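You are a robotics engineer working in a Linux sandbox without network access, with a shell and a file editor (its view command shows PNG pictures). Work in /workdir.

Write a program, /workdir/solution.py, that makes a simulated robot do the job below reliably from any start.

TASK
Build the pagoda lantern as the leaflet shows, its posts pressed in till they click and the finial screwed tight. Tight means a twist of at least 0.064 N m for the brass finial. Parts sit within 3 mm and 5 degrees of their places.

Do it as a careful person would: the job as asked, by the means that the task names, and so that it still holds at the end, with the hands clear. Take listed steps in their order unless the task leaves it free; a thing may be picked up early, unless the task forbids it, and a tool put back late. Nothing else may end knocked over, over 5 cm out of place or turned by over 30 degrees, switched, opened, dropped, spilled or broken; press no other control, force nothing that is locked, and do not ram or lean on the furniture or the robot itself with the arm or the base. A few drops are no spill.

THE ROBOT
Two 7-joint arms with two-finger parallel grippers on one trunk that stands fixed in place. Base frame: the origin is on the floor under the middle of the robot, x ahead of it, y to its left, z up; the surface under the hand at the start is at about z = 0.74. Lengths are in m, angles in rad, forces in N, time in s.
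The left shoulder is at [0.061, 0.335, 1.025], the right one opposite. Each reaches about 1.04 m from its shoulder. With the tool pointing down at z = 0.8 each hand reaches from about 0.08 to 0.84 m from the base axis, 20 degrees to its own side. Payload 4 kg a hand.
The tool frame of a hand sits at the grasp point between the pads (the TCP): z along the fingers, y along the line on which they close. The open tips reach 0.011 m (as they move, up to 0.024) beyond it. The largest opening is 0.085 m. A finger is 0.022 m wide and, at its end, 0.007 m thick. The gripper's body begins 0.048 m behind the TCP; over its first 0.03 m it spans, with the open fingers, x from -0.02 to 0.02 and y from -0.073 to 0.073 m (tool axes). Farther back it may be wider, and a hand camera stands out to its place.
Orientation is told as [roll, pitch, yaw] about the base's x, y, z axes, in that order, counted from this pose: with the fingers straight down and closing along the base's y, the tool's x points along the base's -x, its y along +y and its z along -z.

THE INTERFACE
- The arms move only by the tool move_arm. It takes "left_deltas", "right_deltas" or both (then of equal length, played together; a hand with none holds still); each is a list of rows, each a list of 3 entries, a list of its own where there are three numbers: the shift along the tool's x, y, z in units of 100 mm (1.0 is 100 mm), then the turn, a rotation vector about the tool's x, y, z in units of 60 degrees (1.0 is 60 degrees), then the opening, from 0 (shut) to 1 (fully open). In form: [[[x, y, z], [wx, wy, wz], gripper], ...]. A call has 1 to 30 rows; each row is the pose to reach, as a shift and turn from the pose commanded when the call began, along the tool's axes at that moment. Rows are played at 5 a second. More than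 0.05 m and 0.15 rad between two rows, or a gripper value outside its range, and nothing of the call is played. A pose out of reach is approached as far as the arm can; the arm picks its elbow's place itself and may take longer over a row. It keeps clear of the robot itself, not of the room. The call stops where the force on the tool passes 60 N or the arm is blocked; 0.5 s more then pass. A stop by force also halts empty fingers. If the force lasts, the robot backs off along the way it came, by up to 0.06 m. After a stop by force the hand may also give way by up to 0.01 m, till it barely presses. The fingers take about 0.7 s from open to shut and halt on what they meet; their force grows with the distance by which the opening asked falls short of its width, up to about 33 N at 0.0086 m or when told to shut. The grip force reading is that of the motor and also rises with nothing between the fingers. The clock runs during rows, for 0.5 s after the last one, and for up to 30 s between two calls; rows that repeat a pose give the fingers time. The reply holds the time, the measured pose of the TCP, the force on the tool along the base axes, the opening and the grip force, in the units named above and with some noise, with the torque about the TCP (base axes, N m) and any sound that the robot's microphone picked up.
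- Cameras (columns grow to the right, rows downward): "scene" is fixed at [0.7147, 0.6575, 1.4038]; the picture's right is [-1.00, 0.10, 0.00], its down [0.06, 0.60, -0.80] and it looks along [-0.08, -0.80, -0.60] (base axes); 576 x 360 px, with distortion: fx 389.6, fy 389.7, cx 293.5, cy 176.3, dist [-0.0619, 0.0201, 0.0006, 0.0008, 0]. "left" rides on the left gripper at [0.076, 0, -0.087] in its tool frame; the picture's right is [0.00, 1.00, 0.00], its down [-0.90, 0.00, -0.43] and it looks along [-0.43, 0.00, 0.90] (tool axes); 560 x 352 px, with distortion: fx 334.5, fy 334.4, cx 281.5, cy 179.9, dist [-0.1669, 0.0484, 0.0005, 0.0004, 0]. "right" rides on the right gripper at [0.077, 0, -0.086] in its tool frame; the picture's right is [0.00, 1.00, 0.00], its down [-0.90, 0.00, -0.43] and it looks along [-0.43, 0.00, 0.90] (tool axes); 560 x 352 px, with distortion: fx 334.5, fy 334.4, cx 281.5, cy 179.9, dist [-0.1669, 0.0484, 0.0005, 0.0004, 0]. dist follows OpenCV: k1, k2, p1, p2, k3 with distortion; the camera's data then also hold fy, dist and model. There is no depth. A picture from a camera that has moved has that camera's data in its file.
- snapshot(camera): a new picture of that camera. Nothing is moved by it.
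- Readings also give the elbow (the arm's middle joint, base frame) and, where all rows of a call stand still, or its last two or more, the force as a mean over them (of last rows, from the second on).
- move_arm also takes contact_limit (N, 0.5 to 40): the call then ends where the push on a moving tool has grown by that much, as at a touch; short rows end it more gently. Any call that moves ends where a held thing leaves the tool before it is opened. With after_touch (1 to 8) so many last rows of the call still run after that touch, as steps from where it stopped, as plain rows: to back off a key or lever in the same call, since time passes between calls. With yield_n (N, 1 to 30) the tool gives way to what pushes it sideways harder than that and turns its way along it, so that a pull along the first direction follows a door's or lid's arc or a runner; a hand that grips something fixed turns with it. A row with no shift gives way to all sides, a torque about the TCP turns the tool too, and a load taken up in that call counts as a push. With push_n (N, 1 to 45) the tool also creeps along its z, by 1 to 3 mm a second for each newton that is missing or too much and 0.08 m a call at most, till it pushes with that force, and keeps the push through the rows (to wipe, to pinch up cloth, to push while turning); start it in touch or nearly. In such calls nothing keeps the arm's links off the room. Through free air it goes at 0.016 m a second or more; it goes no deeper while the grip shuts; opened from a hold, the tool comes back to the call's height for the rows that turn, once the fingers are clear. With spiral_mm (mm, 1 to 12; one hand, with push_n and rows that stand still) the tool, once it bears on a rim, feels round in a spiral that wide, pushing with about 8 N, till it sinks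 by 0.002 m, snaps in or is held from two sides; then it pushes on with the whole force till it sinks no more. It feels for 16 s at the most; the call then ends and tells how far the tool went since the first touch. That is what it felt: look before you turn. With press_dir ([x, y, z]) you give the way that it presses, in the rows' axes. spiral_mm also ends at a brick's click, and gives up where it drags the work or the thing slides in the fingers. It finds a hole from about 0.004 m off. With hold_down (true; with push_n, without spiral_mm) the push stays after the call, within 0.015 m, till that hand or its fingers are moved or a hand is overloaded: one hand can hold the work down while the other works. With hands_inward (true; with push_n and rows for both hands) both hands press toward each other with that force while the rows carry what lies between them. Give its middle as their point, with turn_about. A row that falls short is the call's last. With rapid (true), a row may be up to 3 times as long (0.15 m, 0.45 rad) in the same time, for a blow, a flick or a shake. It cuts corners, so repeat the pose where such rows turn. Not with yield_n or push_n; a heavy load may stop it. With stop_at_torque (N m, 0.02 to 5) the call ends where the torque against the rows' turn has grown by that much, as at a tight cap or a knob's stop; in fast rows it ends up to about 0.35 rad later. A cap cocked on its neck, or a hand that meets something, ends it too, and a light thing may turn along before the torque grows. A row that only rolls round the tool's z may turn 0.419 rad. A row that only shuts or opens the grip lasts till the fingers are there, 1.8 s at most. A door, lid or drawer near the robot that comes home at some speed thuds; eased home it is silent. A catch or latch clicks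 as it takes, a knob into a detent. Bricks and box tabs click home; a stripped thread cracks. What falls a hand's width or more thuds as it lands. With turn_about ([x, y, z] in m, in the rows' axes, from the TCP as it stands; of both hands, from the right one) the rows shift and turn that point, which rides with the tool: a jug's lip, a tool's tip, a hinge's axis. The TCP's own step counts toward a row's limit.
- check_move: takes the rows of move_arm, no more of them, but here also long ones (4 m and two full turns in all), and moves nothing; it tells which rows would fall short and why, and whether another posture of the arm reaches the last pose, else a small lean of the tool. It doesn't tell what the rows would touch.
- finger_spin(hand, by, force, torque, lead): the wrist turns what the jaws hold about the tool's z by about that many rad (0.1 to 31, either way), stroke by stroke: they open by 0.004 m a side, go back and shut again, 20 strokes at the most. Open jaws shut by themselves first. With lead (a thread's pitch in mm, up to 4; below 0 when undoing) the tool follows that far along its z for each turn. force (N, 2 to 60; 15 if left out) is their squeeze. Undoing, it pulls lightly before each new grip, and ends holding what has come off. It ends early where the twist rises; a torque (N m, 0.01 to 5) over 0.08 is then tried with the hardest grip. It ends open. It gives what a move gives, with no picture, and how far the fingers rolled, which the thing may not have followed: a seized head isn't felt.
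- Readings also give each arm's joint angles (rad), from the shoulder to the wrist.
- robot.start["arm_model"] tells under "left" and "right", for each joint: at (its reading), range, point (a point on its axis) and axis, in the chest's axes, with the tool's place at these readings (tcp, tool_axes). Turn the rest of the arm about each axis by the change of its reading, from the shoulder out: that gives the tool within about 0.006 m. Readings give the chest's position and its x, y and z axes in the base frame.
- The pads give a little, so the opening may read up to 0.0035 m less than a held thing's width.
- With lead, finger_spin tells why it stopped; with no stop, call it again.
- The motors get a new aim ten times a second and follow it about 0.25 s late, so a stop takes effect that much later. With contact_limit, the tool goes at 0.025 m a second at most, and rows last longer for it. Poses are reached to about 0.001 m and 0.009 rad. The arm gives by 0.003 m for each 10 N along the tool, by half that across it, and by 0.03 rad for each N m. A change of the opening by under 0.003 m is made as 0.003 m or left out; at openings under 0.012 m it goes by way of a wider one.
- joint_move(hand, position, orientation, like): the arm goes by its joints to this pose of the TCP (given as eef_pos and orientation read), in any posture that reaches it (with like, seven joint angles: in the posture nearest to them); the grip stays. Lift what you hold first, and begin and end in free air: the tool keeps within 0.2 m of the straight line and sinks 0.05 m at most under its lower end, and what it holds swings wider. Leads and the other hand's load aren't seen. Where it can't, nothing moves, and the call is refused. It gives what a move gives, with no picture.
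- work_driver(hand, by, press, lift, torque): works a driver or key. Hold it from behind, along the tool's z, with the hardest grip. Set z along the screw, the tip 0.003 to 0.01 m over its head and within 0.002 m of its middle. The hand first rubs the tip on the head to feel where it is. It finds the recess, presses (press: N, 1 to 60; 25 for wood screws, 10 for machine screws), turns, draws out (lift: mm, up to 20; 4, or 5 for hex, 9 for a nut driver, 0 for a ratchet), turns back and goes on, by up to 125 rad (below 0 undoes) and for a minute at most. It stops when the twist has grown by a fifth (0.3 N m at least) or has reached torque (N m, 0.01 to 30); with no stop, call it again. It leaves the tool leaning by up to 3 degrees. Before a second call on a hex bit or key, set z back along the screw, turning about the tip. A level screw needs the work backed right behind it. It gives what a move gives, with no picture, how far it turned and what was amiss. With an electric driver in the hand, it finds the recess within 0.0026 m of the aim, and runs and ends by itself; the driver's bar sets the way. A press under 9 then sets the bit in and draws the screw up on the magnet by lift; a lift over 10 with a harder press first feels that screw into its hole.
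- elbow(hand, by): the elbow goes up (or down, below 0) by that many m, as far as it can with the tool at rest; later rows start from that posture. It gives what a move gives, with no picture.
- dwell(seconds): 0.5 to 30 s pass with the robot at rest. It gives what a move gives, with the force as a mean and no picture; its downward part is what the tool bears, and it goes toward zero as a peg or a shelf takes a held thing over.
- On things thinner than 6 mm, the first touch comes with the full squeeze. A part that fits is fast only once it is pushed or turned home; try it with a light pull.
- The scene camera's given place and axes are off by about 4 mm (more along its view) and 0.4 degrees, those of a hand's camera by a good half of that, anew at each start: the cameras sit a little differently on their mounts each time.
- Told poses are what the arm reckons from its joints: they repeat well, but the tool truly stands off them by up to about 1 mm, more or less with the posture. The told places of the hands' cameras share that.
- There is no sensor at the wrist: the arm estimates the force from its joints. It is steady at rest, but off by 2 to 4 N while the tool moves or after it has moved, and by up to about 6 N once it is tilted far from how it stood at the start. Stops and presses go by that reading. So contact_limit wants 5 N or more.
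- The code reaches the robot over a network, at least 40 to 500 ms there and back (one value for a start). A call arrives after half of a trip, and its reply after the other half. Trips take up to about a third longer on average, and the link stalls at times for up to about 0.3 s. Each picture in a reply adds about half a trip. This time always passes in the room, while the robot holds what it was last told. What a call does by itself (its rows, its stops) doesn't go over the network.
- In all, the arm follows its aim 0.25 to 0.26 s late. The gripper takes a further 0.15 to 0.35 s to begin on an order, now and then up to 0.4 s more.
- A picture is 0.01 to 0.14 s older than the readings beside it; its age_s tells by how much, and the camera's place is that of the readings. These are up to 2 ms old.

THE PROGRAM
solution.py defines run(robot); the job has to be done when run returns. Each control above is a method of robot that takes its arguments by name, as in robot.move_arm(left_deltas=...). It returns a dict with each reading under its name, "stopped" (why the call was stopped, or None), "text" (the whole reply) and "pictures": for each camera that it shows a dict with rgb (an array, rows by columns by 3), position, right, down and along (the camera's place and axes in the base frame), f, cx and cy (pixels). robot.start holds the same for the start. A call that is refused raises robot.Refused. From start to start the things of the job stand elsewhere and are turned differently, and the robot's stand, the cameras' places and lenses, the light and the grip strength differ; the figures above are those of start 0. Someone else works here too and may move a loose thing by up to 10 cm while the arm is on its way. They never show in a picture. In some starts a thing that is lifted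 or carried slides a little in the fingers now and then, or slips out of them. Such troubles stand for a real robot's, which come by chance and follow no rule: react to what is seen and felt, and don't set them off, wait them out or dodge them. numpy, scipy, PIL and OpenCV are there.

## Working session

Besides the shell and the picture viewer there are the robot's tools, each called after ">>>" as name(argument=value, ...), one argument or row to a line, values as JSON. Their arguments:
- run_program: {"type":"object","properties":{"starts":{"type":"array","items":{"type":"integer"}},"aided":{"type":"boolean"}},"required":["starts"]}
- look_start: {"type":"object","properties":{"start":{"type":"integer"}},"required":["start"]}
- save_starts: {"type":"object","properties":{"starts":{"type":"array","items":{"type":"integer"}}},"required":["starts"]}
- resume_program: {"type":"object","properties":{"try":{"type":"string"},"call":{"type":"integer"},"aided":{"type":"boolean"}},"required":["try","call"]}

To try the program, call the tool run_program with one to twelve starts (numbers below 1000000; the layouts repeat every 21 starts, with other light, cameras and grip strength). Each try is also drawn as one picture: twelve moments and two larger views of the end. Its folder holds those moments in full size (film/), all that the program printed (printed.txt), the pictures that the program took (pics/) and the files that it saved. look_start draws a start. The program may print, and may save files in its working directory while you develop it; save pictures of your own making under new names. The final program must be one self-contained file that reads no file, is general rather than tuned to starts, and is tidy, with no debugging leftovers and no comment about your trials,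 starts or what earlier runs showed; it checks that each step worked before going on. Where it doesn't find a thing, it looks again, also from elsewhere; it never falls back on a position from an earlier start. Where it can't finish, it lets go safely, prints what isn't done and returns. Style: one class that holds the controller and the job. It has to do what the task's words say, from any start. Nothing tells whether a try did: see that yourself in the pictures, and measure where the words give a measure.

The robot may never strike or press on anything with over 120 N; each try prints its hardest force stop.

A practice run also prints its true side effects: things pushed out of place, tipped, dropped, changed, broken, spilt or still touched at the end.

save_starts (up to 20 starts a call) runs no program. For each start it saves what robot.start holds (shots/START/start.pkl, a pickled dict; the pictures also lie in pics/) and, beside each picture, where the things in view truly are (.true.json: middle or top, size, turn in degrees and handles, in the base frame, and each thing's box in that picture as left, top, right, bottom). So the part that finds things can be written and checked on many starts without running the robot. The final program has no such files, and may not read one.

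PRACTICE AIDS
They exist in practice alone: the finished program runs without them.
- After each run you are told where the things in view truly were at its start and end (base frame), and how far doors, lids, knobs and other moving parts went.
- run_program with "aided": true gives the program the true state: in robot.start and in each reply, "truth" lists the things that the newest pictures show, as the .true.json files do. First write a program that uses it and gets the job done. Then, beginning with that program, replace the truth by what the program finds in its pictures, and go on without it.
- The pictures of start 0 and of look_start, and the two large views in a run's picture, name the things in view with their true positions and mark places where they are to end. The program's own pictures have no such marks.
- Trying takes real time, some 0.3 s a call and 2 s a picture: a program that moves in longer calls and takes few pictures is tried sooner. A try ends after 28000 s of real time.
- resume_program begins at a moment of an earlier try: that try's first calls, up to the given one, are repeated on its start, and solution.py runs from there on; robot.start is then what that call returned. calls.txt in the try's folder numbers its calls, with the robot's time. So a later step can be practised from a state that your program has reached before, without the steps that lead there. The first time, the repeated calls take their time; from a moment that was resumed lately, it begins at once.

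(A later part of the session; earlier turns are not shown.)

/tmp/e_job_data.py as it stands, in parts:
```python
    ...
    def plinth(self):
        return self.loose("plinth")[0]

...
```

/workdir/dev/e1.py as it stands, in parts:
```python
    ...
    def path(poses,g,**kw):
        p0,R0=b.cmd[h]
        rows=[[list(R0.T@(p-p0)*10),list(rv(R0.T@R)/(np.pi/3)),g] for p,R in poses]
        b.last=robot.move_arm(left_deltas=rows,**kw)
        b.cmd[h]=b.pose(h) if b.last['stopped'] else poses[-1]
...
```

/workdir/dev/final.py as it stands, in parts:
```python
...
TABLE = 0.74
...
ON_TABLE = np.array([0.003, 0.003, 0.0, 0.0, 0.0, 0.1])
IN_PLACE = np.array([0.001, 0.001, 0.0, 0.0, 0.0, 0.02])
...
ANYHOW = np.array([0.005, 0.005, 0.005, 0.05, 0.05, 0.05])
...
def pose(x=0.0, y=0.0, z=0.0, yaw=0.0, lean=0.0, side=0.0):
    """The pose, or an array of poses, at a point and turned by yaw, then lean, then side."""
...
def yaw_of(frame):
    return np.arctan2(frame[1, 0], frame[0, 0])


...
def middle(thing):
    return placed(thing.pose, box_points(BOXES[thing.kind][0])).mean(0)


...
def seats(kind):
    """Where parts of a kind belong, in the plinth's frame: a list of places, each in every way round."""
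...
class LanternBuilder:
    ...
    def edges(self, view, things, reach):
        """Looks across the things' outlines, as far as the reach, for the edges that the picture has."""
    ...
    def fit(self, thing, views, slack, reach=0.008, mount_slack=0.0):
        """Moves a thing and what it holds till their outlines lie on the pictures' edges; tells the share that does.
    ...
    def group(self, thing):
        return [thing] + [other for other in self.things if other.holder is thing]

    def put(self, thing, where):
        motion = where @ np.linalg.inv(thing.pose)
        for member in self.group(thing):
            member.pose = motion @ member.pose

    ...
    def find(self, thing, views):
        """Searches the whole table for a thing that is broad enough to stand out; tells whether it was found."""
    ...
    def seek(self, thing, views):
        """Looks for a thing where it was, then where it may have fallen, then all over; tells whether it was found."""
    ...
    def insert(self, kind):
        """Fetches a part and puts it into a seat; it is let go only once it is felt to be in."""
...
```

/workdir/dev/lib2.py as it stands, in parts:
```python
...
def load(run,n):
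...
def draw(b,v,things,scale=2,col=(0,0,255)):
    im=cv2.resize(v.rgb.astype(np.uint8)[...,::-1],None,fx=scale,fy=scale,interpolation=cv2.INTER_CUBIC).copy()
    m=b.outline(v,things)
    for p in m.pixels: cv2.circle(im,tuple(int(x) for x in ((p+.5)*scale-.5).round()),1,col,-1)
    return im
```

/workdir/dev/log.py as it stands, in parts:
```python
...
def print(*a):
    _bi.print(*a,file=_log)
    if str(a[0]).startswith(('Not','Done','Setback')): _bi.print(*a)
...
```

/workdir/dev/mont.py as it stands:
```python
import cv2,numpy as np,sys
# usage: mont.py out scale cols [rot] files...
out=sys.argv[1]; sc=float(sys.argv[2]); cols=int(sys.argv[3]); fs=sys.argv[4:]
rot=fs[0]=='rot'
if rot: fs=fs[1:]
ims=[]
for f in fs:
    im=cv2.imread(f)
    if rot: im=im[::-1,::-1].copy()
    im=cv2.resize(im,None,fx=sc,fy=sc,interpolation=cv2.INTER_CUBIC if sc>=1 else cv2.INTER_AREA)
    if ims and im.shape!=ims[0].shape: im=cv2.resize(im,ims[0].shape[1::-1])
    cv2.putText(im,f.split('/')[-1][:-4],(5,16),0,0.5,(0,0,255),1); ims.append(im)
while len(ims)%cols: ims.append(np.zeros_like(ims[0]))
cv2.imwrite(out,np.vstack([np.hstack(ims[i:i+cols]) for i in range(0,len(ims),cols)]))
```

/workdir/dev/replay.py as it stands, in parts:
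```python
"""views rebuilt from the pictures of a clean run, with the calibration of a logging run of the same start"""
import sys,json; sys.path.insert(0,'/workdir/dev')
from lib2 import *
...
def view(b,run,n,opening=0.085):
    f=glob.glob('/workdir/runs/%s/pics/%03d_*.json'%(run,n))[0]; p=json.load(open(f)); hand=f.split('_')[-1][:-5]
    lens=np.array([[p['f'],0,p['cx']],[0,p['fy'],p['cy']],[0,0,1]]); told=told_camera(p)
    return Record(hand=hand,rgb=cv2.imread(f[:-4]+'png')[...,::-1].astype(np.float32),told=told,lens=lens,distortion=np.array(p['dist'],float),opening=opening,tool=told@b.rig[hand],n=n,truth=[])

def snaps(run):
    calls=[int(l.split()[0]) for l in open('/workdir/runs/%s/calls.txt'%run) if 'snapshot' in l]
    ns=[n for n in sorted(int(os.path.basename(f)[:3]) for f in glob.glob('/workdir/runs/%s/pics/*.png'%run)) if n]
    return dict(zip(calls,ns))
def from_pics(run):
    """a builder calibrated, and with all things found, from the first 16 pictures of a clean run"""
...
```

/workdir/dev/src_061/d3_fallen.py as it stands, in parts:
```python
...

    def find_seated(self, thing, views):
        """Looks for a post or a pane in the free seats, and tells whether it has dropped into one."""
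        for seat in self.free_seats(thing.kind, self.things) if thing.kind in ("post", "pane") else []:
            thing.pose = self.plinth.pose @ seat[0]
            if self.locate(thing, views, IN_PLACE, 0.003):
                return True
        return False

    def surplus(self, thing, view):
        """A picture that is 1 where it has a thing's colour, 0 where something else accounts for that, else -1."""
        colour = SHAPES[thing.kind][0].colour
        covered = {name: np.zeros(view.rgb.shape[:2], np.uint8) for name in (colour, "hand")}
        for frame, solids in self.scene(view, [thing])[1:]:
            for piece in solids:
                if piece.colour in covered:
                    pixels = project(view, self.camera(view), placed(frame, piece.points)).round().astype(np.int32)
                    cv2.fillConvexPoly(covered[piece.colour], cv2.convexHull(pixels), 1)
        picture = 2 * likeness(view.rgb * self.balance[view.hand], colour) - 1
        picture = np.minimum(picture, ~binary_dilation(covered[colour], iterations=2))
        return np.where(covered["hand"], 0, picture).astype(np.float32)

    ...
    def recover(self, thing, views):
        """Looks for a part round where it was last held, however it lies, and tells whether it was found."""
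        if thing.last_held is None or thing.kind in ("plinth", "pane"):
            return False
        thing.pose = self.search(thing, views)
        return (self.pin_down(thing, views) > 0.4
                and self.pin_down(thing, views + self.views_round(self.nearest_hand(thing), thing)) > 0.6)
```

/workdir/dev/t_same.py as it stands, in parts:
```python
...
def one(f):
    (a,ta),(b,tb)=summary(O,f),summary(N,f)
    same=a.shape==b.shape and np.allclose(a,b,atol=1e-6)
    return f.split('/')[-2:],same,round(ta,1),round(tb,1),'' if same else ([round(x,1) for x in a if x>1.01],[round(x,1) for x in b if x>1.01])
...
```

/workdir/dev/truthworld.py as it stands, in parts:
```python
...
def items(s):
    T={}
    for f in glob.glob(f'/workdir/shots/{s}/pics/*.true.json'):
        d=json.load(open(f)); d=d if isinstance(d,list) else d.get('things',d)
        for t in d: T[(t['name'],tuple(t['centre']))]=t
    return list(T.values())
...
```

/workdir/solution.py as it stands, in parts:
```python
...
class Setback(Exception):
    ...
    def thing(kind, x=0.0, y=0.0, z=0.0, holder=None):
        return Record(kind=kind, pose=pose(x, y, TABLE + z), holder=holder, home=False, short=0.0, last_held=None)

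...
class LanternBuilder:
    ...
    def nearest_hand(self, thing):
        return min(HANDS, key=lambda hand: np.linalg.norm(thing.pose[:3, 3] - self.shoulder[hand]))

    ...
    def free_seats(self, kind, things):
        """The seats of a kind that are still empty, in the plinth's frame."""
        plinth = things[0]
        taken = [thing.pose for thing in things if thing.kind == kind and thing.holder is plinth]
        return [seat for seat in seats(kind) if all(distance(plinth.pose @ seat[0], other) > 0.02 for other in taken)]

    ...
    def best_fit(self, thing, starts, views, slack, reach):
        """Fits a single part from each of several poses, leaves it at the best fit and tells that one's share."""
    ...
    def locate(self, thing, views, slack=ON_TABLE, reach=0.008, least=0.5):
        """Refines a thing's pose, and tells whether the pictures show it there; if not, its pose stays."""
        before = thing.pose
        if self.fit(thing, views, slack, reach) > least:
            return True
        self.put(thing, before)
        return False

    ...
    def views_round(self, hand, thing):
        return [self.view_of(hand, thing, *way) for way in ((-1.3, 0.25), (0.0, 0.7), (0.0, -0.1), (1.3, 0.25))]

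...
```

View /workdir/view/a.png

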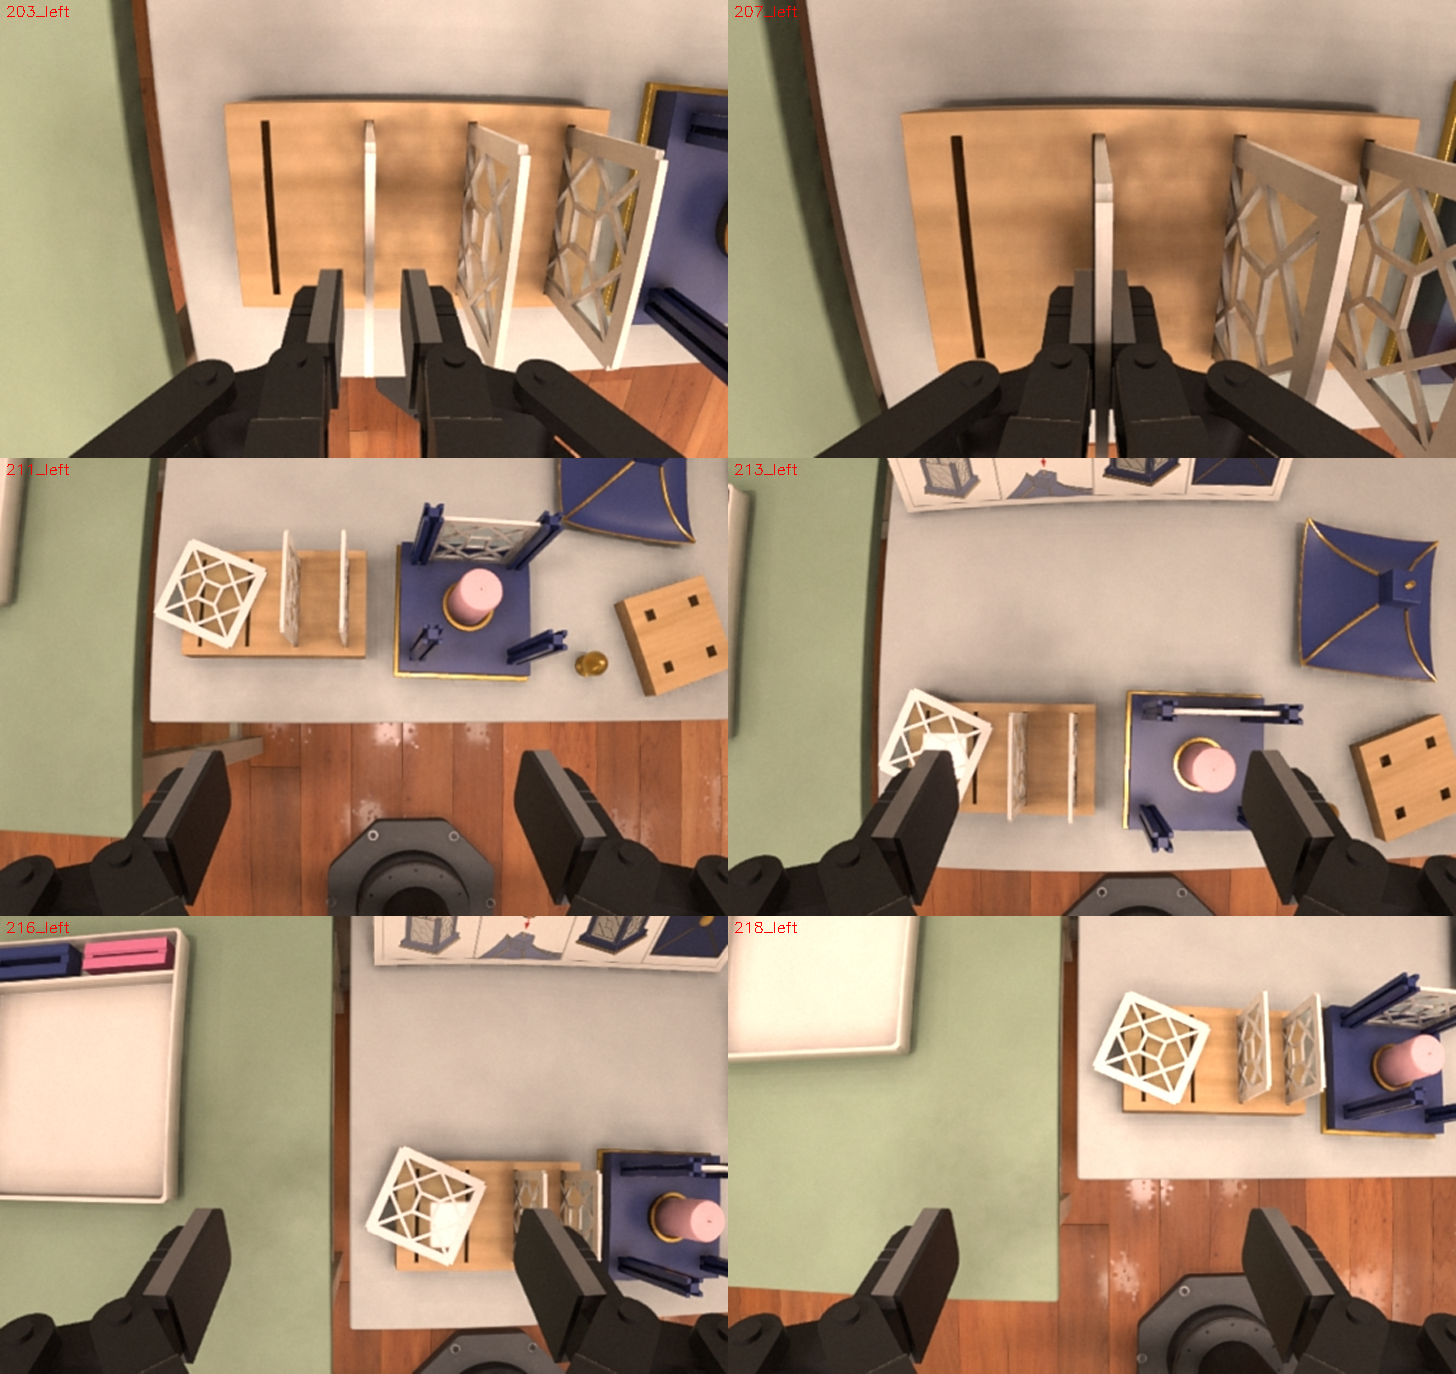

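```bash
cd /workdir && cat > dev/t_cocked.py <<'E'
import sys; sys.path.insert(0,'/workdir/dev')
from replay import *
run='061_start210'
b=from_pics(run); S=snaps(run)
T=b.things
def state(b):
    T=b.things
    b.put(b.plinth,pose(0.665,-0.048,TABLE,yaw_of(b.plinth.pose)))
    return T
V=[view(b,run,S[c]) for c in (219,221,223,225,229,231,233,235)]
T=state(b)
print([ (i,t.kind,t.pose[:3,3].round(3)) for i,t in enumerate(T)])
print(b.find(b.plinth,V), b.plinth.pose[:3,3])
for i,s in zip(range(6,10),seats('post')): T[i].pose=b.plinth.pose@s[0]; T[i].holder=b.plinth
T[4].pose=b.plinth.pose@seats('votive')[0][0]; T[4].holder=b.plinth
k=[11,12]
for s in seats('pane'):
    if not k: break
    t=T[k[0]]; t.pose=b.plinth.pose@s[0]; t.holder=b.plinth
    q=b.fit(t,V,IN_PLACE,0.003); print('seat',q)
    if q>0.5: k.pop(0)
for t in T[:6]: print(t.kind,b.seek(t,V),t.pose[:3,3].round(3))
for i in (10,13):
    p=T[i].pose; print(i,p[:3,3].round(3),b.fit(T[i],V,IN_PLACE)); T[i].pose=p
pickle.dump((b,V),open('/tmp/cocked210.pkl','wb'))
E
python3 dev/t_cocked.py; cat dev/lib2.py | head -60
```

```text
[(0, 'plinth', array([ 0.665, -0.048,  0.74 ])), (1, 'roof', array([ 0.82 , -0.216,  0.74 ])), (2, 'post block', array([ 0.661, -0.298,  0.74 ])), (3, 'pane block', array([0.624, 0.173, 0.74 ])), (4, 'votive', array([0.833, 0.04 , 0.74 ])), (5, 'finial', array([ 0.623, -0.165,  0.751])), (6, 'post', array([ 0.694, -0.324,  0.75 ])), (7, 'post', array([ 0.635, -0.332,  0.75 ])), (8, 'post', array([ 0.686, -0.264,  0.75 ])), (9, 'post', array([ 0.627, -0.273,  0.75 ])), (10, 'pane', array([0.624, 0.098, 0.746])), (11, 'pane', array([0.624, 0.148, 0.746])), (12, 'pane', array([0.624, 0.198, 0.746])), (13, 'pane', array([0.624, 0.248, 0.746]))]
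False [ 0.6652 -0.0495  0.74  ]
seat 0.07333333333333333
seat 0.21495327102803738
seat 0.8126888217522659
seat 0.7838616714697406
plinth True [ 0.665 -0.049  0.74 ]
roof True [ 0.819 -0.216  0.74 ]
post block True [ 0.66  -0.299  0.74 ]
pane block True [0.62  0.119 0.74 ]
votive True [ 0.665 -0.049  0.764]
finial True [ 0.602 -0.195  0.74 ]
10 [0.619 0.044 0.746] 0.8576158940397351
13 [0.621 0.194 0.746] 0.2909090909090909
import sys,pickle,os,glob
os.environ['OMP_NUM_THREADS']='1'
sys.path.insert(0,'/workdir/dev')
import numpy as np, cv2
np.set_printoptions(suppress=True,linewidth=200,precision=4)
import final as F
from final import *
def load(run,n):
    d=pickle.load(open('/workdir/runs/%s/v%03d.pkl'%(run,n),'rb'))
    v=Record(**d['view']); v.rgb=v.rgb.astype(np.float32)
    b=LanternBuilder.__new__(LanternBuilder)
    b.things=[Record(kind=k,pose=p,holder=h,home=m,last_held=None,short=0) for k,p,h,m in d['things']]
    for t in b.things:
        if t.holder is not None: t.holder=b.things[t.holder]
    b.plinth=b.things[0]; b.mount=d['mount']; b.balance=d['balance']; b.reading={'time_s':d['time']}
    b.held=d['held'] and Record(hand=v.hand,thing=b.things[d['held'][0]],grip=d['held'][1])
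    return b,v
def draw(b,v,things,scale=2,col=(0,0,255)):
    im=cv2.resize(v.rgb.astype(np.uint8)[...,::-1],None,fx=scale,fy=scale,interpolation=cv2.INTER_CUBIC).copy()
    m=b.outline(v,things)
    for p in m.pixels: cv2.circle(im,tuple(int(x) for x in ((p+.5)*scale-.5).round()),1,col,-1)
    return im
```

```bash
cd /workdir && cat > dev/t_cocked2.py <<'E'
import sys,time; sys.path.insert(0,'/workdir/dev')
from replay import *
b,V=pickle.load(open('/tmp/cocked210.pkl','rb'))
t=b.things[13]; o=t.pose
best=(0,)
for x in (-0.02,-0.01,0,0.01,0.02):
  for lean in (-0.3,-0.15,0,0.15,0.3):
    t.pose=o@pose(x,0,0.056,lean=lean)@pose(z=-0.047); t0=time.time()
    q=b.fit(t,V,ANYHOW,0.01); r=np.linalg.inv(o)@t.pose
    print(x,lean,'%.2f'%q,middle(t).round(4),Rotation.from_matrix(r[:3,:3]).as_rotvec().round(3),'%.1f s'%(time.time()-t0))
    if q>best[0]: best=(q,t.pose)
t.pose=best[1]
ims=[draw(b,v,[t],1.3) for v in V[:4]]
cv2.imwrite('/workdir/view/a.png',np.vstack([np.hstack(ims[:2]),np.hstack(ims[2:])]))
E
python3 dev/t_cocked2.py
```

```text
-0.02 -0.3 0.48 [0.6095 0.1948 0.8021] [0.052 0.263 0.009] 0.4 s
-0.02 -0.15 0.38 [0.6053 0.1945 0.8038] [0.056 0.301 0.03 ] 0.4 s
-0.02 0 0.46 [0.6042 0.1932 0.8145] [ 0.047 -0.001  0.02 ] 0.4 s
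-0.02 0.15 0.43 [0.6025 0.1933 0.8141] [ 0.043 -0.071 -0.029] 0.4 s
-0.02 0.3 0.31 [0.6006 0.1948 0.808 ] [ 0.046 -0.292 -0.019] 0.5 s
-0.01 -0.3 0.38 [0.6116 0.1944 0.8039] [0.056 0.349 0.024] 0.4 s
-0.01 -0.15 0.49 [0.61   0.1948 0.8035] [0.056 0.25  0.056] 0.4 s
-0.01 0 0.51 [0.6115 0.1932 0.8146] [0.048 0.002 0.021] 0.4 s
-0.01 0.15 0.45 [0.6065 0.1927 0.8152] [ 0.049 -0.036 -0.012] 0.4 s
-0.01 0.3 0.34 [0.603  0.1948 0.8099] [ 0.033 -0.176 -0.03 ] 0.4 s
0 -0.3 0.63 [0.6206 0.1947 0.8014] [0.016 0.262 0.002] 0.4 s
0 -0.15 0.63 [0.6206 0.1947 0.8014] [0.016 0.262 0.002] 0.4 s
0 0 0.52 [0.6215 0.1932 0.8146] [0.049 0.005 0.021] 0.4 s
0 0.15 0.52 [0.62   0.1932 0.8146] [0.049 0.006 0.022] 0.4 s
0 0.3 0.38 [0.6167 0.1944 0.8102] [ 0.051 -0.192 -0.001] 0.4 s
0.01 -0.3 0.58 [0.6216 0.1952 0.8044] [0.011 0.262 0.007] 0.4 s
0.01 -0.15 0.64 [0.6206 0.1947 0.8014] [0.014 0.263 0.002] 0.4 s
0.01 0 0.49 [0.6288 0.1932 0.8146] [ 0.049 -0.003  0.02 ] 0.4 s
0.01 0.15 0.50 [0.6287 0.1932 0.8146] [ 0.048 -0.002  0.02 ] 0.4 s
0.01 0.3 0.40 [0.6254 0.1939 0.8118] [ 0.054 -0.119  0.008] 0.4 s
0.02 -0.3 0.34 [0.6364 0.1956 0.8005] [0.02  0.294 0.012] 0.4 s
0.02 -0.15 0.37 [0.6345 0.1956 0.8011] [0.021 0.292 0.013] 0.4 s
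0.02 0 0.38 [0.6362 0.1977 0.8078] [0.006 0.078 0.085] 0.4 s
0.02 0.15 0.40 [0.6306 0.1936 0.8129] [ 0.055 -0.084  0.017] 0.4 s
0.02 0.3 0.29 [0.633  0.1947 0.8078] [ 0.057 -0.234 -0.012] 0.4 s
```

View /workdir/view/a.png

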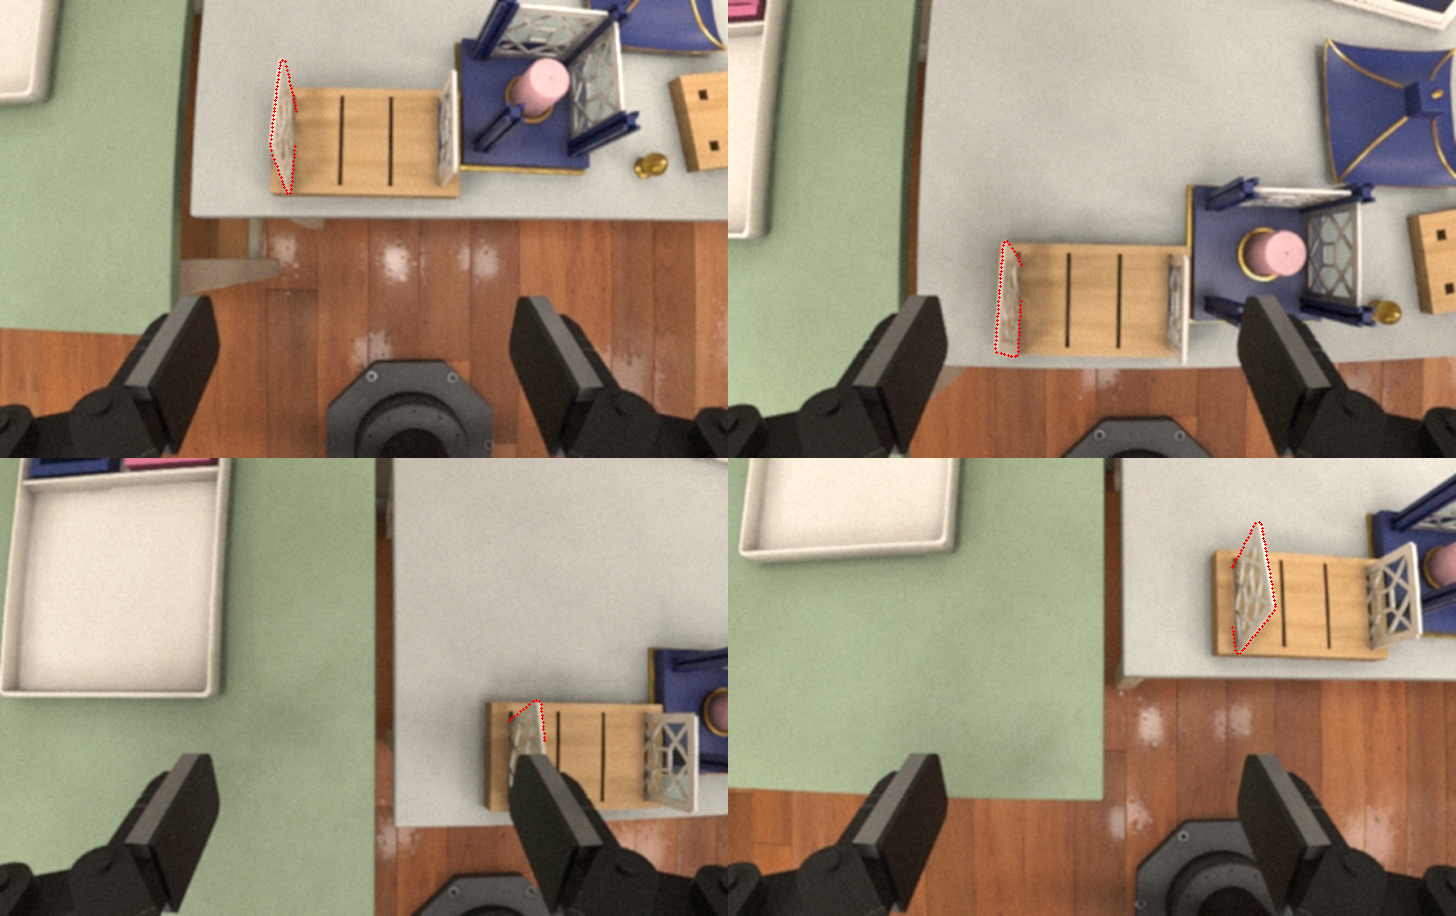

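```bash
cd /workdir && python3 - <<'E'
import re
p='src/d3_fallen.py'; s=open(p).read()
old=s[s.index('    def find_seated'):s.index('    def surplus')]
new='''    def find_seated(self, thing, views):
        """Looks for a post or a pane in the free seats, and tells whether it has dropped into one."""
        before = thing.pose
        for seat in self.free_seats(thing.kind, self.things) if thing.kind in ("post", "pane") else []:
            thing.pose = self.plinth.pose @ seat[0]
            if self.locate(thing, views, IN_PLACE, 0.003):
                return True
        thing.pose = before
        return False

    def find_cocked(self, pane, views):
        """Looks for a pane that has dropped back askew into its slot, and tells whether it stands there."""
        shifts, leans = (a.ravel() for a in np.meshgrid(np.arange(-2, 3) / 100, [-0.35, -0.2, 0.2, 0.35]))
        starts = pane.pose @ pose(shifts, 0.0, 0.056, lean=leans) @ pose(z=-0.047)
        return (self.best_fit(pane, starts, views, ANYHOW, 0.01) > 0.45
                and self.best_fit(pane, starts, views + self.views_round(self.nearest_hand(pane), pane), ANYHOW, 0.01) > 0.55)

'''
s=s.replace(old,new)
s=s.replace('''        if thing.last_held is None or thing.kind in ("plinth", "pane"):
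            return False
''','''        if thing.last_held is None or thing.kind == "plinth":
            return False
        if thing.kind == "pane":
            return self.find_cocked(thing, views)
''')
open(p,'w').write(s)
E
cat > dev/mkresume3.py <<'E'
"""usage: mkresume3.py pickle-with-builder 'setup lines' -> dev/resume_tail.py"""
import sys,base64,zlib,re; sys.path.insert(0,'/workdir/dev')
import replay,pickle
b=pickle.load(open(sys.argv[1],'rb'))[0]
replay.builder=lambda *a: b
src=open('/workdir/dev/mkresume2.py').read()
exec(src)
E
python3 dev/mkresume3.py /tmp/cocked210.pkl 's.things[13].last_held=s.things[13].pose[:2,3].copy()
for t in s.things: t.home = t.holder is s.plinth'; dev/mk.sh dev/log.py dev/resume_tail.py; ls -la solution.py
```

```text
1614 solution.py
-rw-r--r-- 1 agent agent 108393 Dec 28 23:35 solution.py
```

>>> resume_program(
  try="061_start210",
  call=216,
  aided=true,
)

```text
start 210: the program ran to its end; ended at 845 s after 154 calls; force stops 0; side effects: none; picture: runs/062_start210/film.png
truly, at the start (base frame, m): lantern plinth middle [0.663, -0.011, 0.756], turned -179.0 degrees; fretwork pane middle [0.623, 0.248, 0.793], turned 0.0 degrees; fretwork pane middle [0.623, 0.198, 0.793], turned 0.0 degrees; fretwork pane middle [0.624, 0.148, 0.793], turned 0.0 degrees; fretwork pane middle [0.624, 0.098, 0.793], turned 0.0 degrees; pink votive middle [0.832, 0.041, 0.77], turned 165.0 degrees; pagoda roof middle [0.82, -0.215, 0.784], turned -90.0 degrees; grooved post middle [0.627, -0.272, 0.808], turned -82.0 degrees; grooved post middle [0.636, -0.331, 0.808], turned -82.0 degrees; grooved post middle [0.695, -0.323, 0.808], turned -82.0 degrees; grooved post middle [0.686, -0.263, 0.808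], turned -82.0 degrees; brass finial middle [0.641, -0.173, 0.754], turned 152.0 degrees; pane block middle [0.623, 0.173, 0.753], turned -90.0 degrees; post block middle [0.661, -0.297, 0.751], turned -82.0 degrees; drip pan middle [0.66, -0.438, 0.765], turned -90.0 degrees; drip pan middle [0.66, -0.525, 0.765], turned -90.0 degrees
truly, at the end (base frame, m): lantern plinth middle [0.665, -0.048, 0.756], turned 179.0 degrees; fretwork pane middle [0.614, -0.047, 0.811], turned -91.0 degrees; fretwork pane middle [0.664, -0.098, 0.811], turned -1.0 degrees; fretwork pane middle [0.715, -0.049, 0.811], turned 89.0 degrees; fretwork pane middle [0.618, 0.045, 0.793], turned -1.0 degrees; pink votive middle [0.665, -0.048, 0.794], turned 165.0 degrees; pagoda roof middle [0.82, -0.215, 0.784], turned -90.0 degrees; grooved post middle [0.614, -0.097, 0.811], turned -90.0 degrees; grooved post middle [0.714, -0.099, 0.811], turned -92.0 degrees; grooved post middle [0.716, 0.001, 0.811], turned -92.0 degrees; grooved post middle [0.616, 0.003, 0.811], turned -92.0 degrees; brass finial middle [0.602, -0.194, 0.76], turned 112.0 degrees; drip pan middle [0.66, -0.438, 0.765], turned -90.0 degrees; drip pan middle [0.66, -0.525, 0.765], turned -90.0 degrees; drip pan middle [0.66, -0.612, 0.765], turned -90.0 degrees; post block middle [0.66, -0.298, 0.751], turned -82.0 degrees
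Setback: the hands can't bring the pane to its place
Setback: the hands can't bring the pane to its place
Setback: the hands can't bring the pane to its place
Setback: the hands can't bring the pane to its place
Setback: the hands can't bring the pane to its place
Setback: the hands can't bring the pane to its place
Setback: the hands can't bring the pane to its place
Not done: roof, finial, pane
```

```bash
cd /workdir && grep -v "fit v.*\(post\|roof\|finial\|block\)" runs/062_start210/log.txt | grep -v "fit v.*pane q 0.[345]" | head -50 | cut -c1-200; ls runs/062_start210 | tr '\n' ' '
```

```text
 527.5   fit v8 plinth q 0.79 d [-0.1  0.   0. ] err [-0.  -1.3  0.5] tilt 0
 557.7 map_table cpu 25
 573.6   fit v13 pane q 1.00 d [-0.3 -0.4 -0. ] err [ 0.3 -1.   1.2] tilt 15
 580.5   fit v14 pane q 0.76 d [ 1.6 -0.8 -0. ] err [ 2.1 -0.4  1.5] tilt 15
 580.5 take pane left True cost -1.9 [0.626, 0.194, 0.829, -0.014, -0.166, -0.003] op 0.0032 cpu 26
 585.0   fit v15 pane q 0.90 d [0.  0.8 0. ] err [ 0.1 -0.2  1.6] tilt 0
 585.0   fit v15 plinth q 0.81 d [1.1 0.8 0. ] err [ 1.  -0.5  0.5] tilt 0
 596.6 descend short 1.6 off [-0.8 -0.4]
 596.6 lower pane short 1.6 [0.615, -0.045, 0.838, -1.592, 0.094, -0.002]
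 599.8   fit v16 plinth q 0.68 d [-1.2  0.2  0. ] err [-0.2 -0.3  0.5] tilt 0
 599.8   fit v16 pane q 0.97 d [-0.1  1.4 -0. ] err [ 0.7  1.3 -0. ] tilt 0
Setback: the hands can't bring the pane to its place
 640.8 unwind right q [-0.302, 0.202, 0.019, 1.379, -0.07, 1.374, 0.325]
 643.3   fit v24 plinth q 0.77 d [ 0.1 -1.1  0. ] err [-0.1 -1.4  0.5] tilt 0
 643.3 map_table cpu 34
Setback: the hands can't bring the pane to its place
 680.8   fit v32 plinth q 0.78 d [-0.   0.1  0. ] err [-0.1 -1.3  0.5] tilt 0
 680.8 map_table cpu 41
Setback: the hands can't bring the pane to its place
 716.7   fit v40 plinth q 0.78 d [ 0. -0.  0.] err [-0.1 -1.3  0.5] tilt 0
 716.7 map_table cpu 47
Setback: the hands can't bring the pane to its place
 752.9   fit v48 plinth q 0.78 d [ 0.1 -0.1  0. ] err [-0.1 -1.4  0.5] tilt 0
 752.9 map_table cpu 53
Setback: the hands can't bring the pane to its place
 789.7   fit v56 plinth q 0.74 d [-0.1 -0.1  0. ] err [-0.2 -1.5  0.5] tilt 0
 789.7 map_table cpu 61
Setback: the hands can't bring the pane to its place
 816.3 unwind right q [-0.279, 0.197, 0.044, 1.388, -0.07, 1.365, 0.33]
 835.1   fit v64 plinth q 0.80 d [0.2 0.1 0. ] err [ 0.  -1.5  0.5] tilt 0
 835.1 map_table cpu 68
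Setback: the hands can't bring the pane to its place
Not done: roof, finial, pane
calls.txt film film.png log.txt map012.png map024.png map032.png map040.png map048.png map056.png map064.png pics printed.txt q.txt solution.py state012.pk state024.pk state032.pk state040.pk state048.pk state056.pk state064.pk v001.pkl v002.pkl v003.pkl v004.pkl v005.pkl v006.pkl v007.pkl v008.pkl v009.pkl v010.pkl v011.pkl v012.pkl v013.pkl v014.pkl v015.pkl v016.pkl v017.pkl v018.pkl v019.pkl v020.pkl v021.pkl v022.pkl v023.pkl v024.pkl v025.pkl v026.pkl v027.pkl v028.pkl v029.pkl v030.pkl v031.pkl v032.pkl v033.pkl v034.pkl v035.pkl v036.pkl v037.pkl v038.pkl v039.pkl v040.pkl v041.pkl v042.pkl v043.pkl v044.pkl v045.pkl v046.pkl v047.pkl v048.pkl v049.pkl v050.pkl v051.pkl v052.pkl v053.pkl v054.pkl v055.pkl v056.pkl v057.pkl v058.pkl v059.pkl v060.pkl v061.pkl v062.pkl v063.pkl v064.pkl 
```

View /workdir/runs/062_start210/film.png

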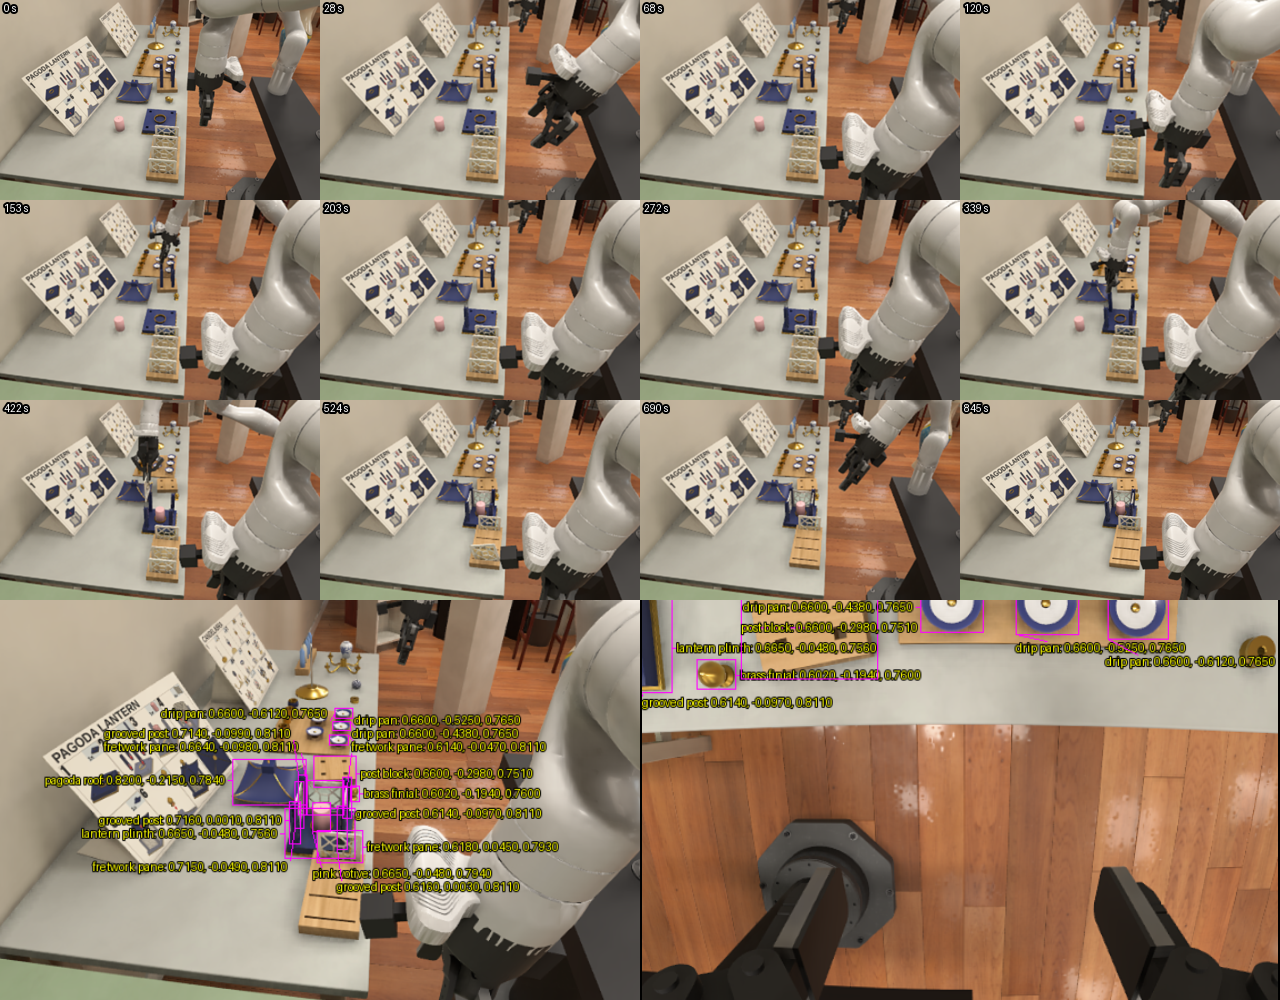

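```bash
cd /workdir && for r in runs/0{20,23,26,27,31,35,38,42,44,50,51,52,60,61}_*; do grep -h "^Setback" $r/printed.txt | sort -u; done | sort | uniq -c | sort -rn; echo; grep -l "block is no longer" runs/*/printed.txt | while read f; do echo "$f: $(cat $f | sed 's/Setback: //' | tr '\n' ';' | cut -c1-200)"; done
```

```text
     18 Setback: the finial slipped out of the fingers
     14 Setback: the pane slipped out of the fingers
     13 Setback: the post slipped out of the fingers
     12 Setback: the finial is no longer where it was
     11 Setback: the votive slipped out of the fingers
      7 Setback: the pane is not to be seen
      5 Setback: the votive is no longer where it was
      5 Setback: the pane is not in its place
      4 Setback: the roof slipped out of the fingers
      3 Setback: the left hand was stopped on its way
      3 Setback: the hands can't bring the finial to its place
      3 Setback: the fingers missed the roof
      2 Setback: the roof is no longer where it was
      2 Setback: the plinth is no longer where it was
      1 Setback: the votive is not to be seen
      1 Setback: the right hand was stopped on its way
      1 Setback: the post is no longer where it was
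      1 Setback: the post doesn't go into its place
      1 Setback: the pane is no longer where it was
      1 Setback: the pane doesn't go into its place
      1 Setback: the hands can't bring the votive to its place
      1 Setback: the hands can't bring the post to its place
      1 Setback: the hands can't bring the pane to its place
      1 Setback: the finial is not to be seen
      1 Setback: the finial doesn't come tight
      1 Setback: the fingers missed the finial
      1 Setback: something is in the way of the votive
```

```bash
cd /workdir && python3 - <<'E'
import sys; sys.path.insert(0,'dev')
from replay import *
S=snaps('061_start210'); print({k:v for k,v in S.items() if 165<k<222})
import subprocess
fs=[glob.glob('runs/061_start210/pics/%03d_*.png'%S[c])[0] for c in S if 170<c<217]
print(fs)
subprocess.run(['python3','dev/mont.py','view/a.png','0.85','3']+fs)
E
sed -n 170,200p runs/061_start210/calls.txt | tr '\n' ';'
```

```text
{166: 198, 168: 200, 173: 206, 176: 209, 180: 213, 182: 216, 190: 224, 195: 230, 199: 234, 201: 236, 209: 245, 211: 247, 215: 251, 219: 256, 221: 258}
['runs/061_start210/pics/206_right.png', 'runs/061_start210/pics/209_right.png', 'runs/061_start210/pics/213_right.png', 'runs/061_start210/pics/216_right.png', 'runs/061_start210/pics/224_right.png', 'runs/061_start210/pics/230_left.png', 'runs/061_start210/pics/234_left.png', 'runs/061_start210/pics/236_left.png', 'runs/061_start210/pics/245_left.png', 'runs/061_start210/pics/247_left.png', 'runs/061_start210/pics/251_left.png']
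170 402.9 s move_arm;171 404.6 s move_arm;172 406.0 s move_arm;173 406.2 s snapshot;174 410.1 s move_arm;175 412.0 s move_arm;176 412.2 s snapshot;177 413.5 s move_arm;178 416.0 s move_arm;179 417.7 s move_arm;180 417.9 s snapshot;181 422.3 s move_arm;182 422.5 s snapshot;183 423.8 s move_arm;184 424.9 s move_arm;185 430.4 s move_arm;186 431.9 s move_arm;187 434.8 s move_arm;188 437.1 s move_arm;189 438.6 s move_arm;190 438.7 s snapshot;191 444.5 s move_arm;192 446.0 s move_arm;193 450.1 s move_arm;194 451.8 s move_arm;195 452.0 s snapshot;196 453.4 s move_arm;197 456.6 s move_arm;198 458.6 s move_arm;199 458.7 s snapshot;200 463.2 s move_arm;
```

View /workdir/view/a.png

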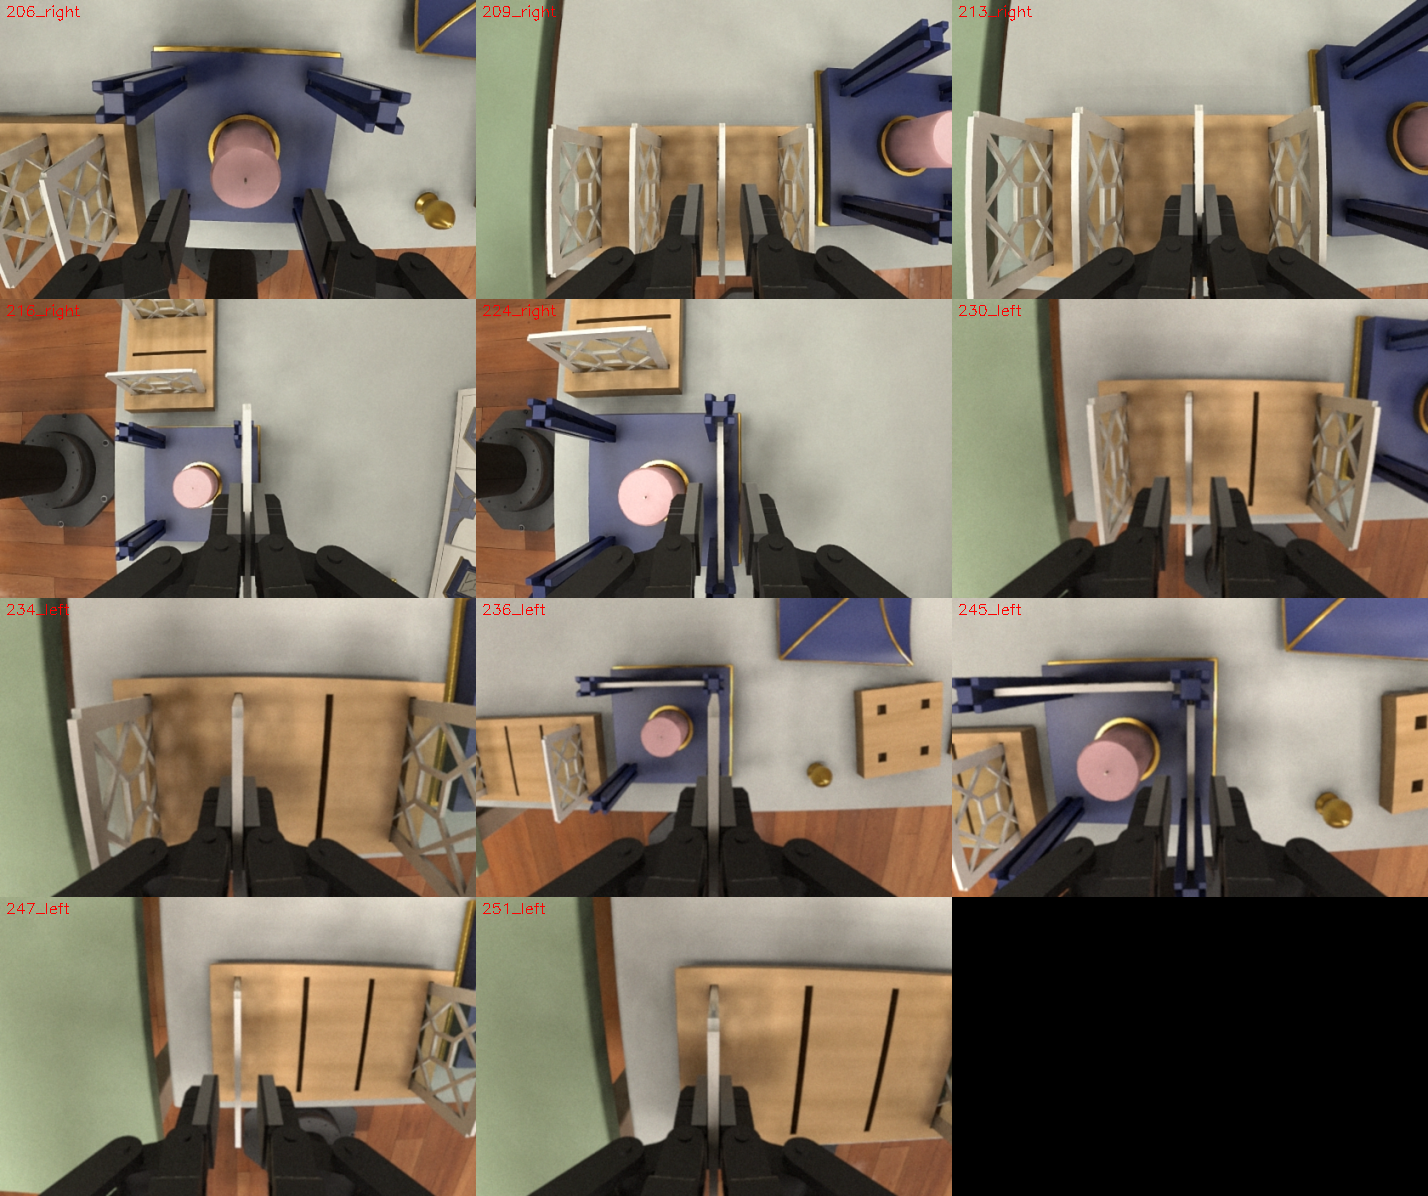

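```bash
cd /workdir && python3 - <<'E'
import sys; sys.path.insert(0,'dev')
from replay import *
run='061_start210'; S=snaps(run); b=from_pics(run); blk=b.things[3]; p0=blk.pose
L={int(l.split()[0]):l.split()[1] for l in open('runs/%s/calls.txt'%run)}
for c,n in S.items():
    if c>177: break
    v=view(b,run,n); out=[]
    for dy in (0,-0.053):
        b.put(blk,pose(-0.003*(dy!=0),dy)@p0); m=b.edges(v,b.group(blk),0.003)
        q=b.fit(blk,[v],ON_TABLE,0.005) if len(m.found)>30 else float('nan'); out.append('%d %.2f %s'%(len(m.found),q,blk.pose[:2,3].round(3)))
    print(c,L[c],n,v.hand,v.told[:3,3].round(2),out)
E
python3 dev/mont.py view/a.png 0.8 3 runs/061_start210/film/0[0-8]*.png
```

```text
4 18.8 6 left [0.52 0.1  1.19] ['315 0.90 [0.624 0.174]', '305 0.62 [0.624 0.123]']
6 21.8 9 left [0.68 0.1  1.19] ['284 0.92 [0.624 0.174]', '308 0.64 [0.624 0.124]']
8 25.4 11 left [0.68 0.32 1.19] ['211 0.88 [0.623 0.173]', '169 0.50 [0.624 0.123]']
10 28.3 14 left [0.52 0.32 1.19] ['305 0.88 [0.624 0.173]', '297 0.55 [0.624 0.123]']
13 35.4 18 right [ 0.53 -0.1   1.19] ['245 0.82 [0.623 0.172]', '267 0.60 [0.624 0.122]']
15 38.4 20 right [ 0.69 -0.1   1.19] ['134 0.93 [0.623 0.172]', '160 0.71 [0.623 0.122]']
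17 42.0 23 right [ 0.68 -0.32  1.19] ['40 0.90 [0.625 0.172]', '46 0.17 [0.624 0.117]']
19 45.0 25 right [ 0.52 -0.32  1.19] ['43 0.98 [0.623 0.172]', '50 0.08 [0.622 0.119]']
21 52.6 28 right [ 0.67 -0.02  1.02] ['162 0.97 [0.623 0.172]', '212 0.41 [0.623 0.118]']
23 55.8 30 right [ 0.62 -0.02  1.02] ['256 0.86 [0.623 0.172]', '327 0.34 [0.623 0.117]']
25 58.4 33 right [0.72 0.02 1.02] ['316 0.96 [0.623 0.172]', '418 0.64 [0.623 0.122]']
27 62.0 35 right [ 0.66 -0.    1.03] ['60 1.00 [0.623 0.173]', '153 0.35 [0.623 0.124]']
32 75.8 42 left [ 0.66 -0.02  1.02] ['121 0.98 [0.624 0.174]', '198 0.53 [0.624 0.118]']
34 79.4 44 left [0.62 0.01 1.02] ['215 0.81 [0.624 0.174]', '296 0.41 [0.624 0.124]']
36 82.1 47 left [ 0.72 -0.04  1.02] ['234 0.80 [0.624 0.174]', '278 0.48 [0.624 0.124]']
38 85.7 50 left [ 0.67 -0.    1.03] ['224 0.95 [0.624 0.174]', '311 0.53 [0.624 0.124]']
43 128.7 57 right [ 0.74 -0.22  0.9 ] ['20 nan [0.624 0.173]', '15 nan [0.621 0.12 ]']
47 135.8 62 right [ 0.73 -0.22  0.82] ['0 nan [0.624 0.173]', '0 nan [0.621 0.12 ]']
55 154.9 72 right [ 0.74 -0.32  1.01] ['0 nan [0.624 0.173]', '0 nan [0.621 0.12 ]']
59 161.1 76 right [ 0.74 -0.32  0.97] ['0 nan [0.624 0.173]', '0 nan [0.621 0.12 ]']
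62 167.7 80 right [0.76 0.04 1.  ] ['205 0.58 [0.623 0.172]', '218 0.44 [0.623 0.122]']
84 230.9 107 right [ 0.74 -0.26  1.01] ['0 nan [0.624 0.173]', '0 nan [0.621 0.12 ]']
88 236.8 111 right [ 0.74 -0.26  0.96] ['0 nan [0.624 0.173]', '0 nan [0.621 0.12 ]']
90 241.4 114 right [0.67 0.04 1.  ] ['375 0.97 [0.623 0.173]', '483 0.65 [0.623 0.123]']
105 276.8 131 right [ 0.68 -0.26  1.01] ['0 nan [0.624 0.173]', '0 nan [0.621 0.12 ]']
109 283.1 135 right [ 0.68 -0.26  0.96] ['0 nan [0.624 0.173]', '0 nan [0.621 0.12 ]']
111 286.8 138 right [ 0.67 -0.06  1.  ] ['189 0.76 [0.623 0.173]', '230 0.46 [0.623 0.123]']
127 314.9 155 right [ 0.69 -0.32  1.01] ['0 nan [0.624 0.173]', '0 nan [0.621 0.12 ]']
131 321.2 160 right [ 0.69 -0.32  0.96] ['0 nan [0.624 0.173]', '0 nan [0.621 0.12 ]']
133 325.6 162 right [ 0.77 -0.07  1.  ] ['107 0.45 [0.625 0.173]', '130 0.44 [0.625 0.12 ]']
148 358.3 179 left [0.85 0.03 0.96] ['0 nan [0.624 0.173]', '0 nan [0.621 0.12 ]']
152 364.1 183 left [0.85 0.03 0.91] ['0 nan [0.624 0.173]', '0 nan [0.621 0.12 ]']
162 389.2 194 right [ 0.74 -0.18  0.94] ['0 nan [0.624 0.173]', '3 nan [0.621 0.12 ]']
166 395.0 198 right [ 0.74 -0.19  0.9 ] ['0 nan [0.624 0.173]', '0 nan [0.621 0.12 ]']
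168 398.5 200 right [ 0.73 -0.01  0.95] ['144 0.78 [0.623 0.173]', '204 0.41 [0.626 0.117]']
173 406.2 206 right [ 0.73 -0.01  0.97] ['149 0.76 [0.623 0.173]', '213 0.38 [0.625 0.118]']
176 412.2 209 right [0.64 0.15 0.99] ['450 0.75 [0.623 0.173]', '451 0.54 [0.623 0.123]']
```

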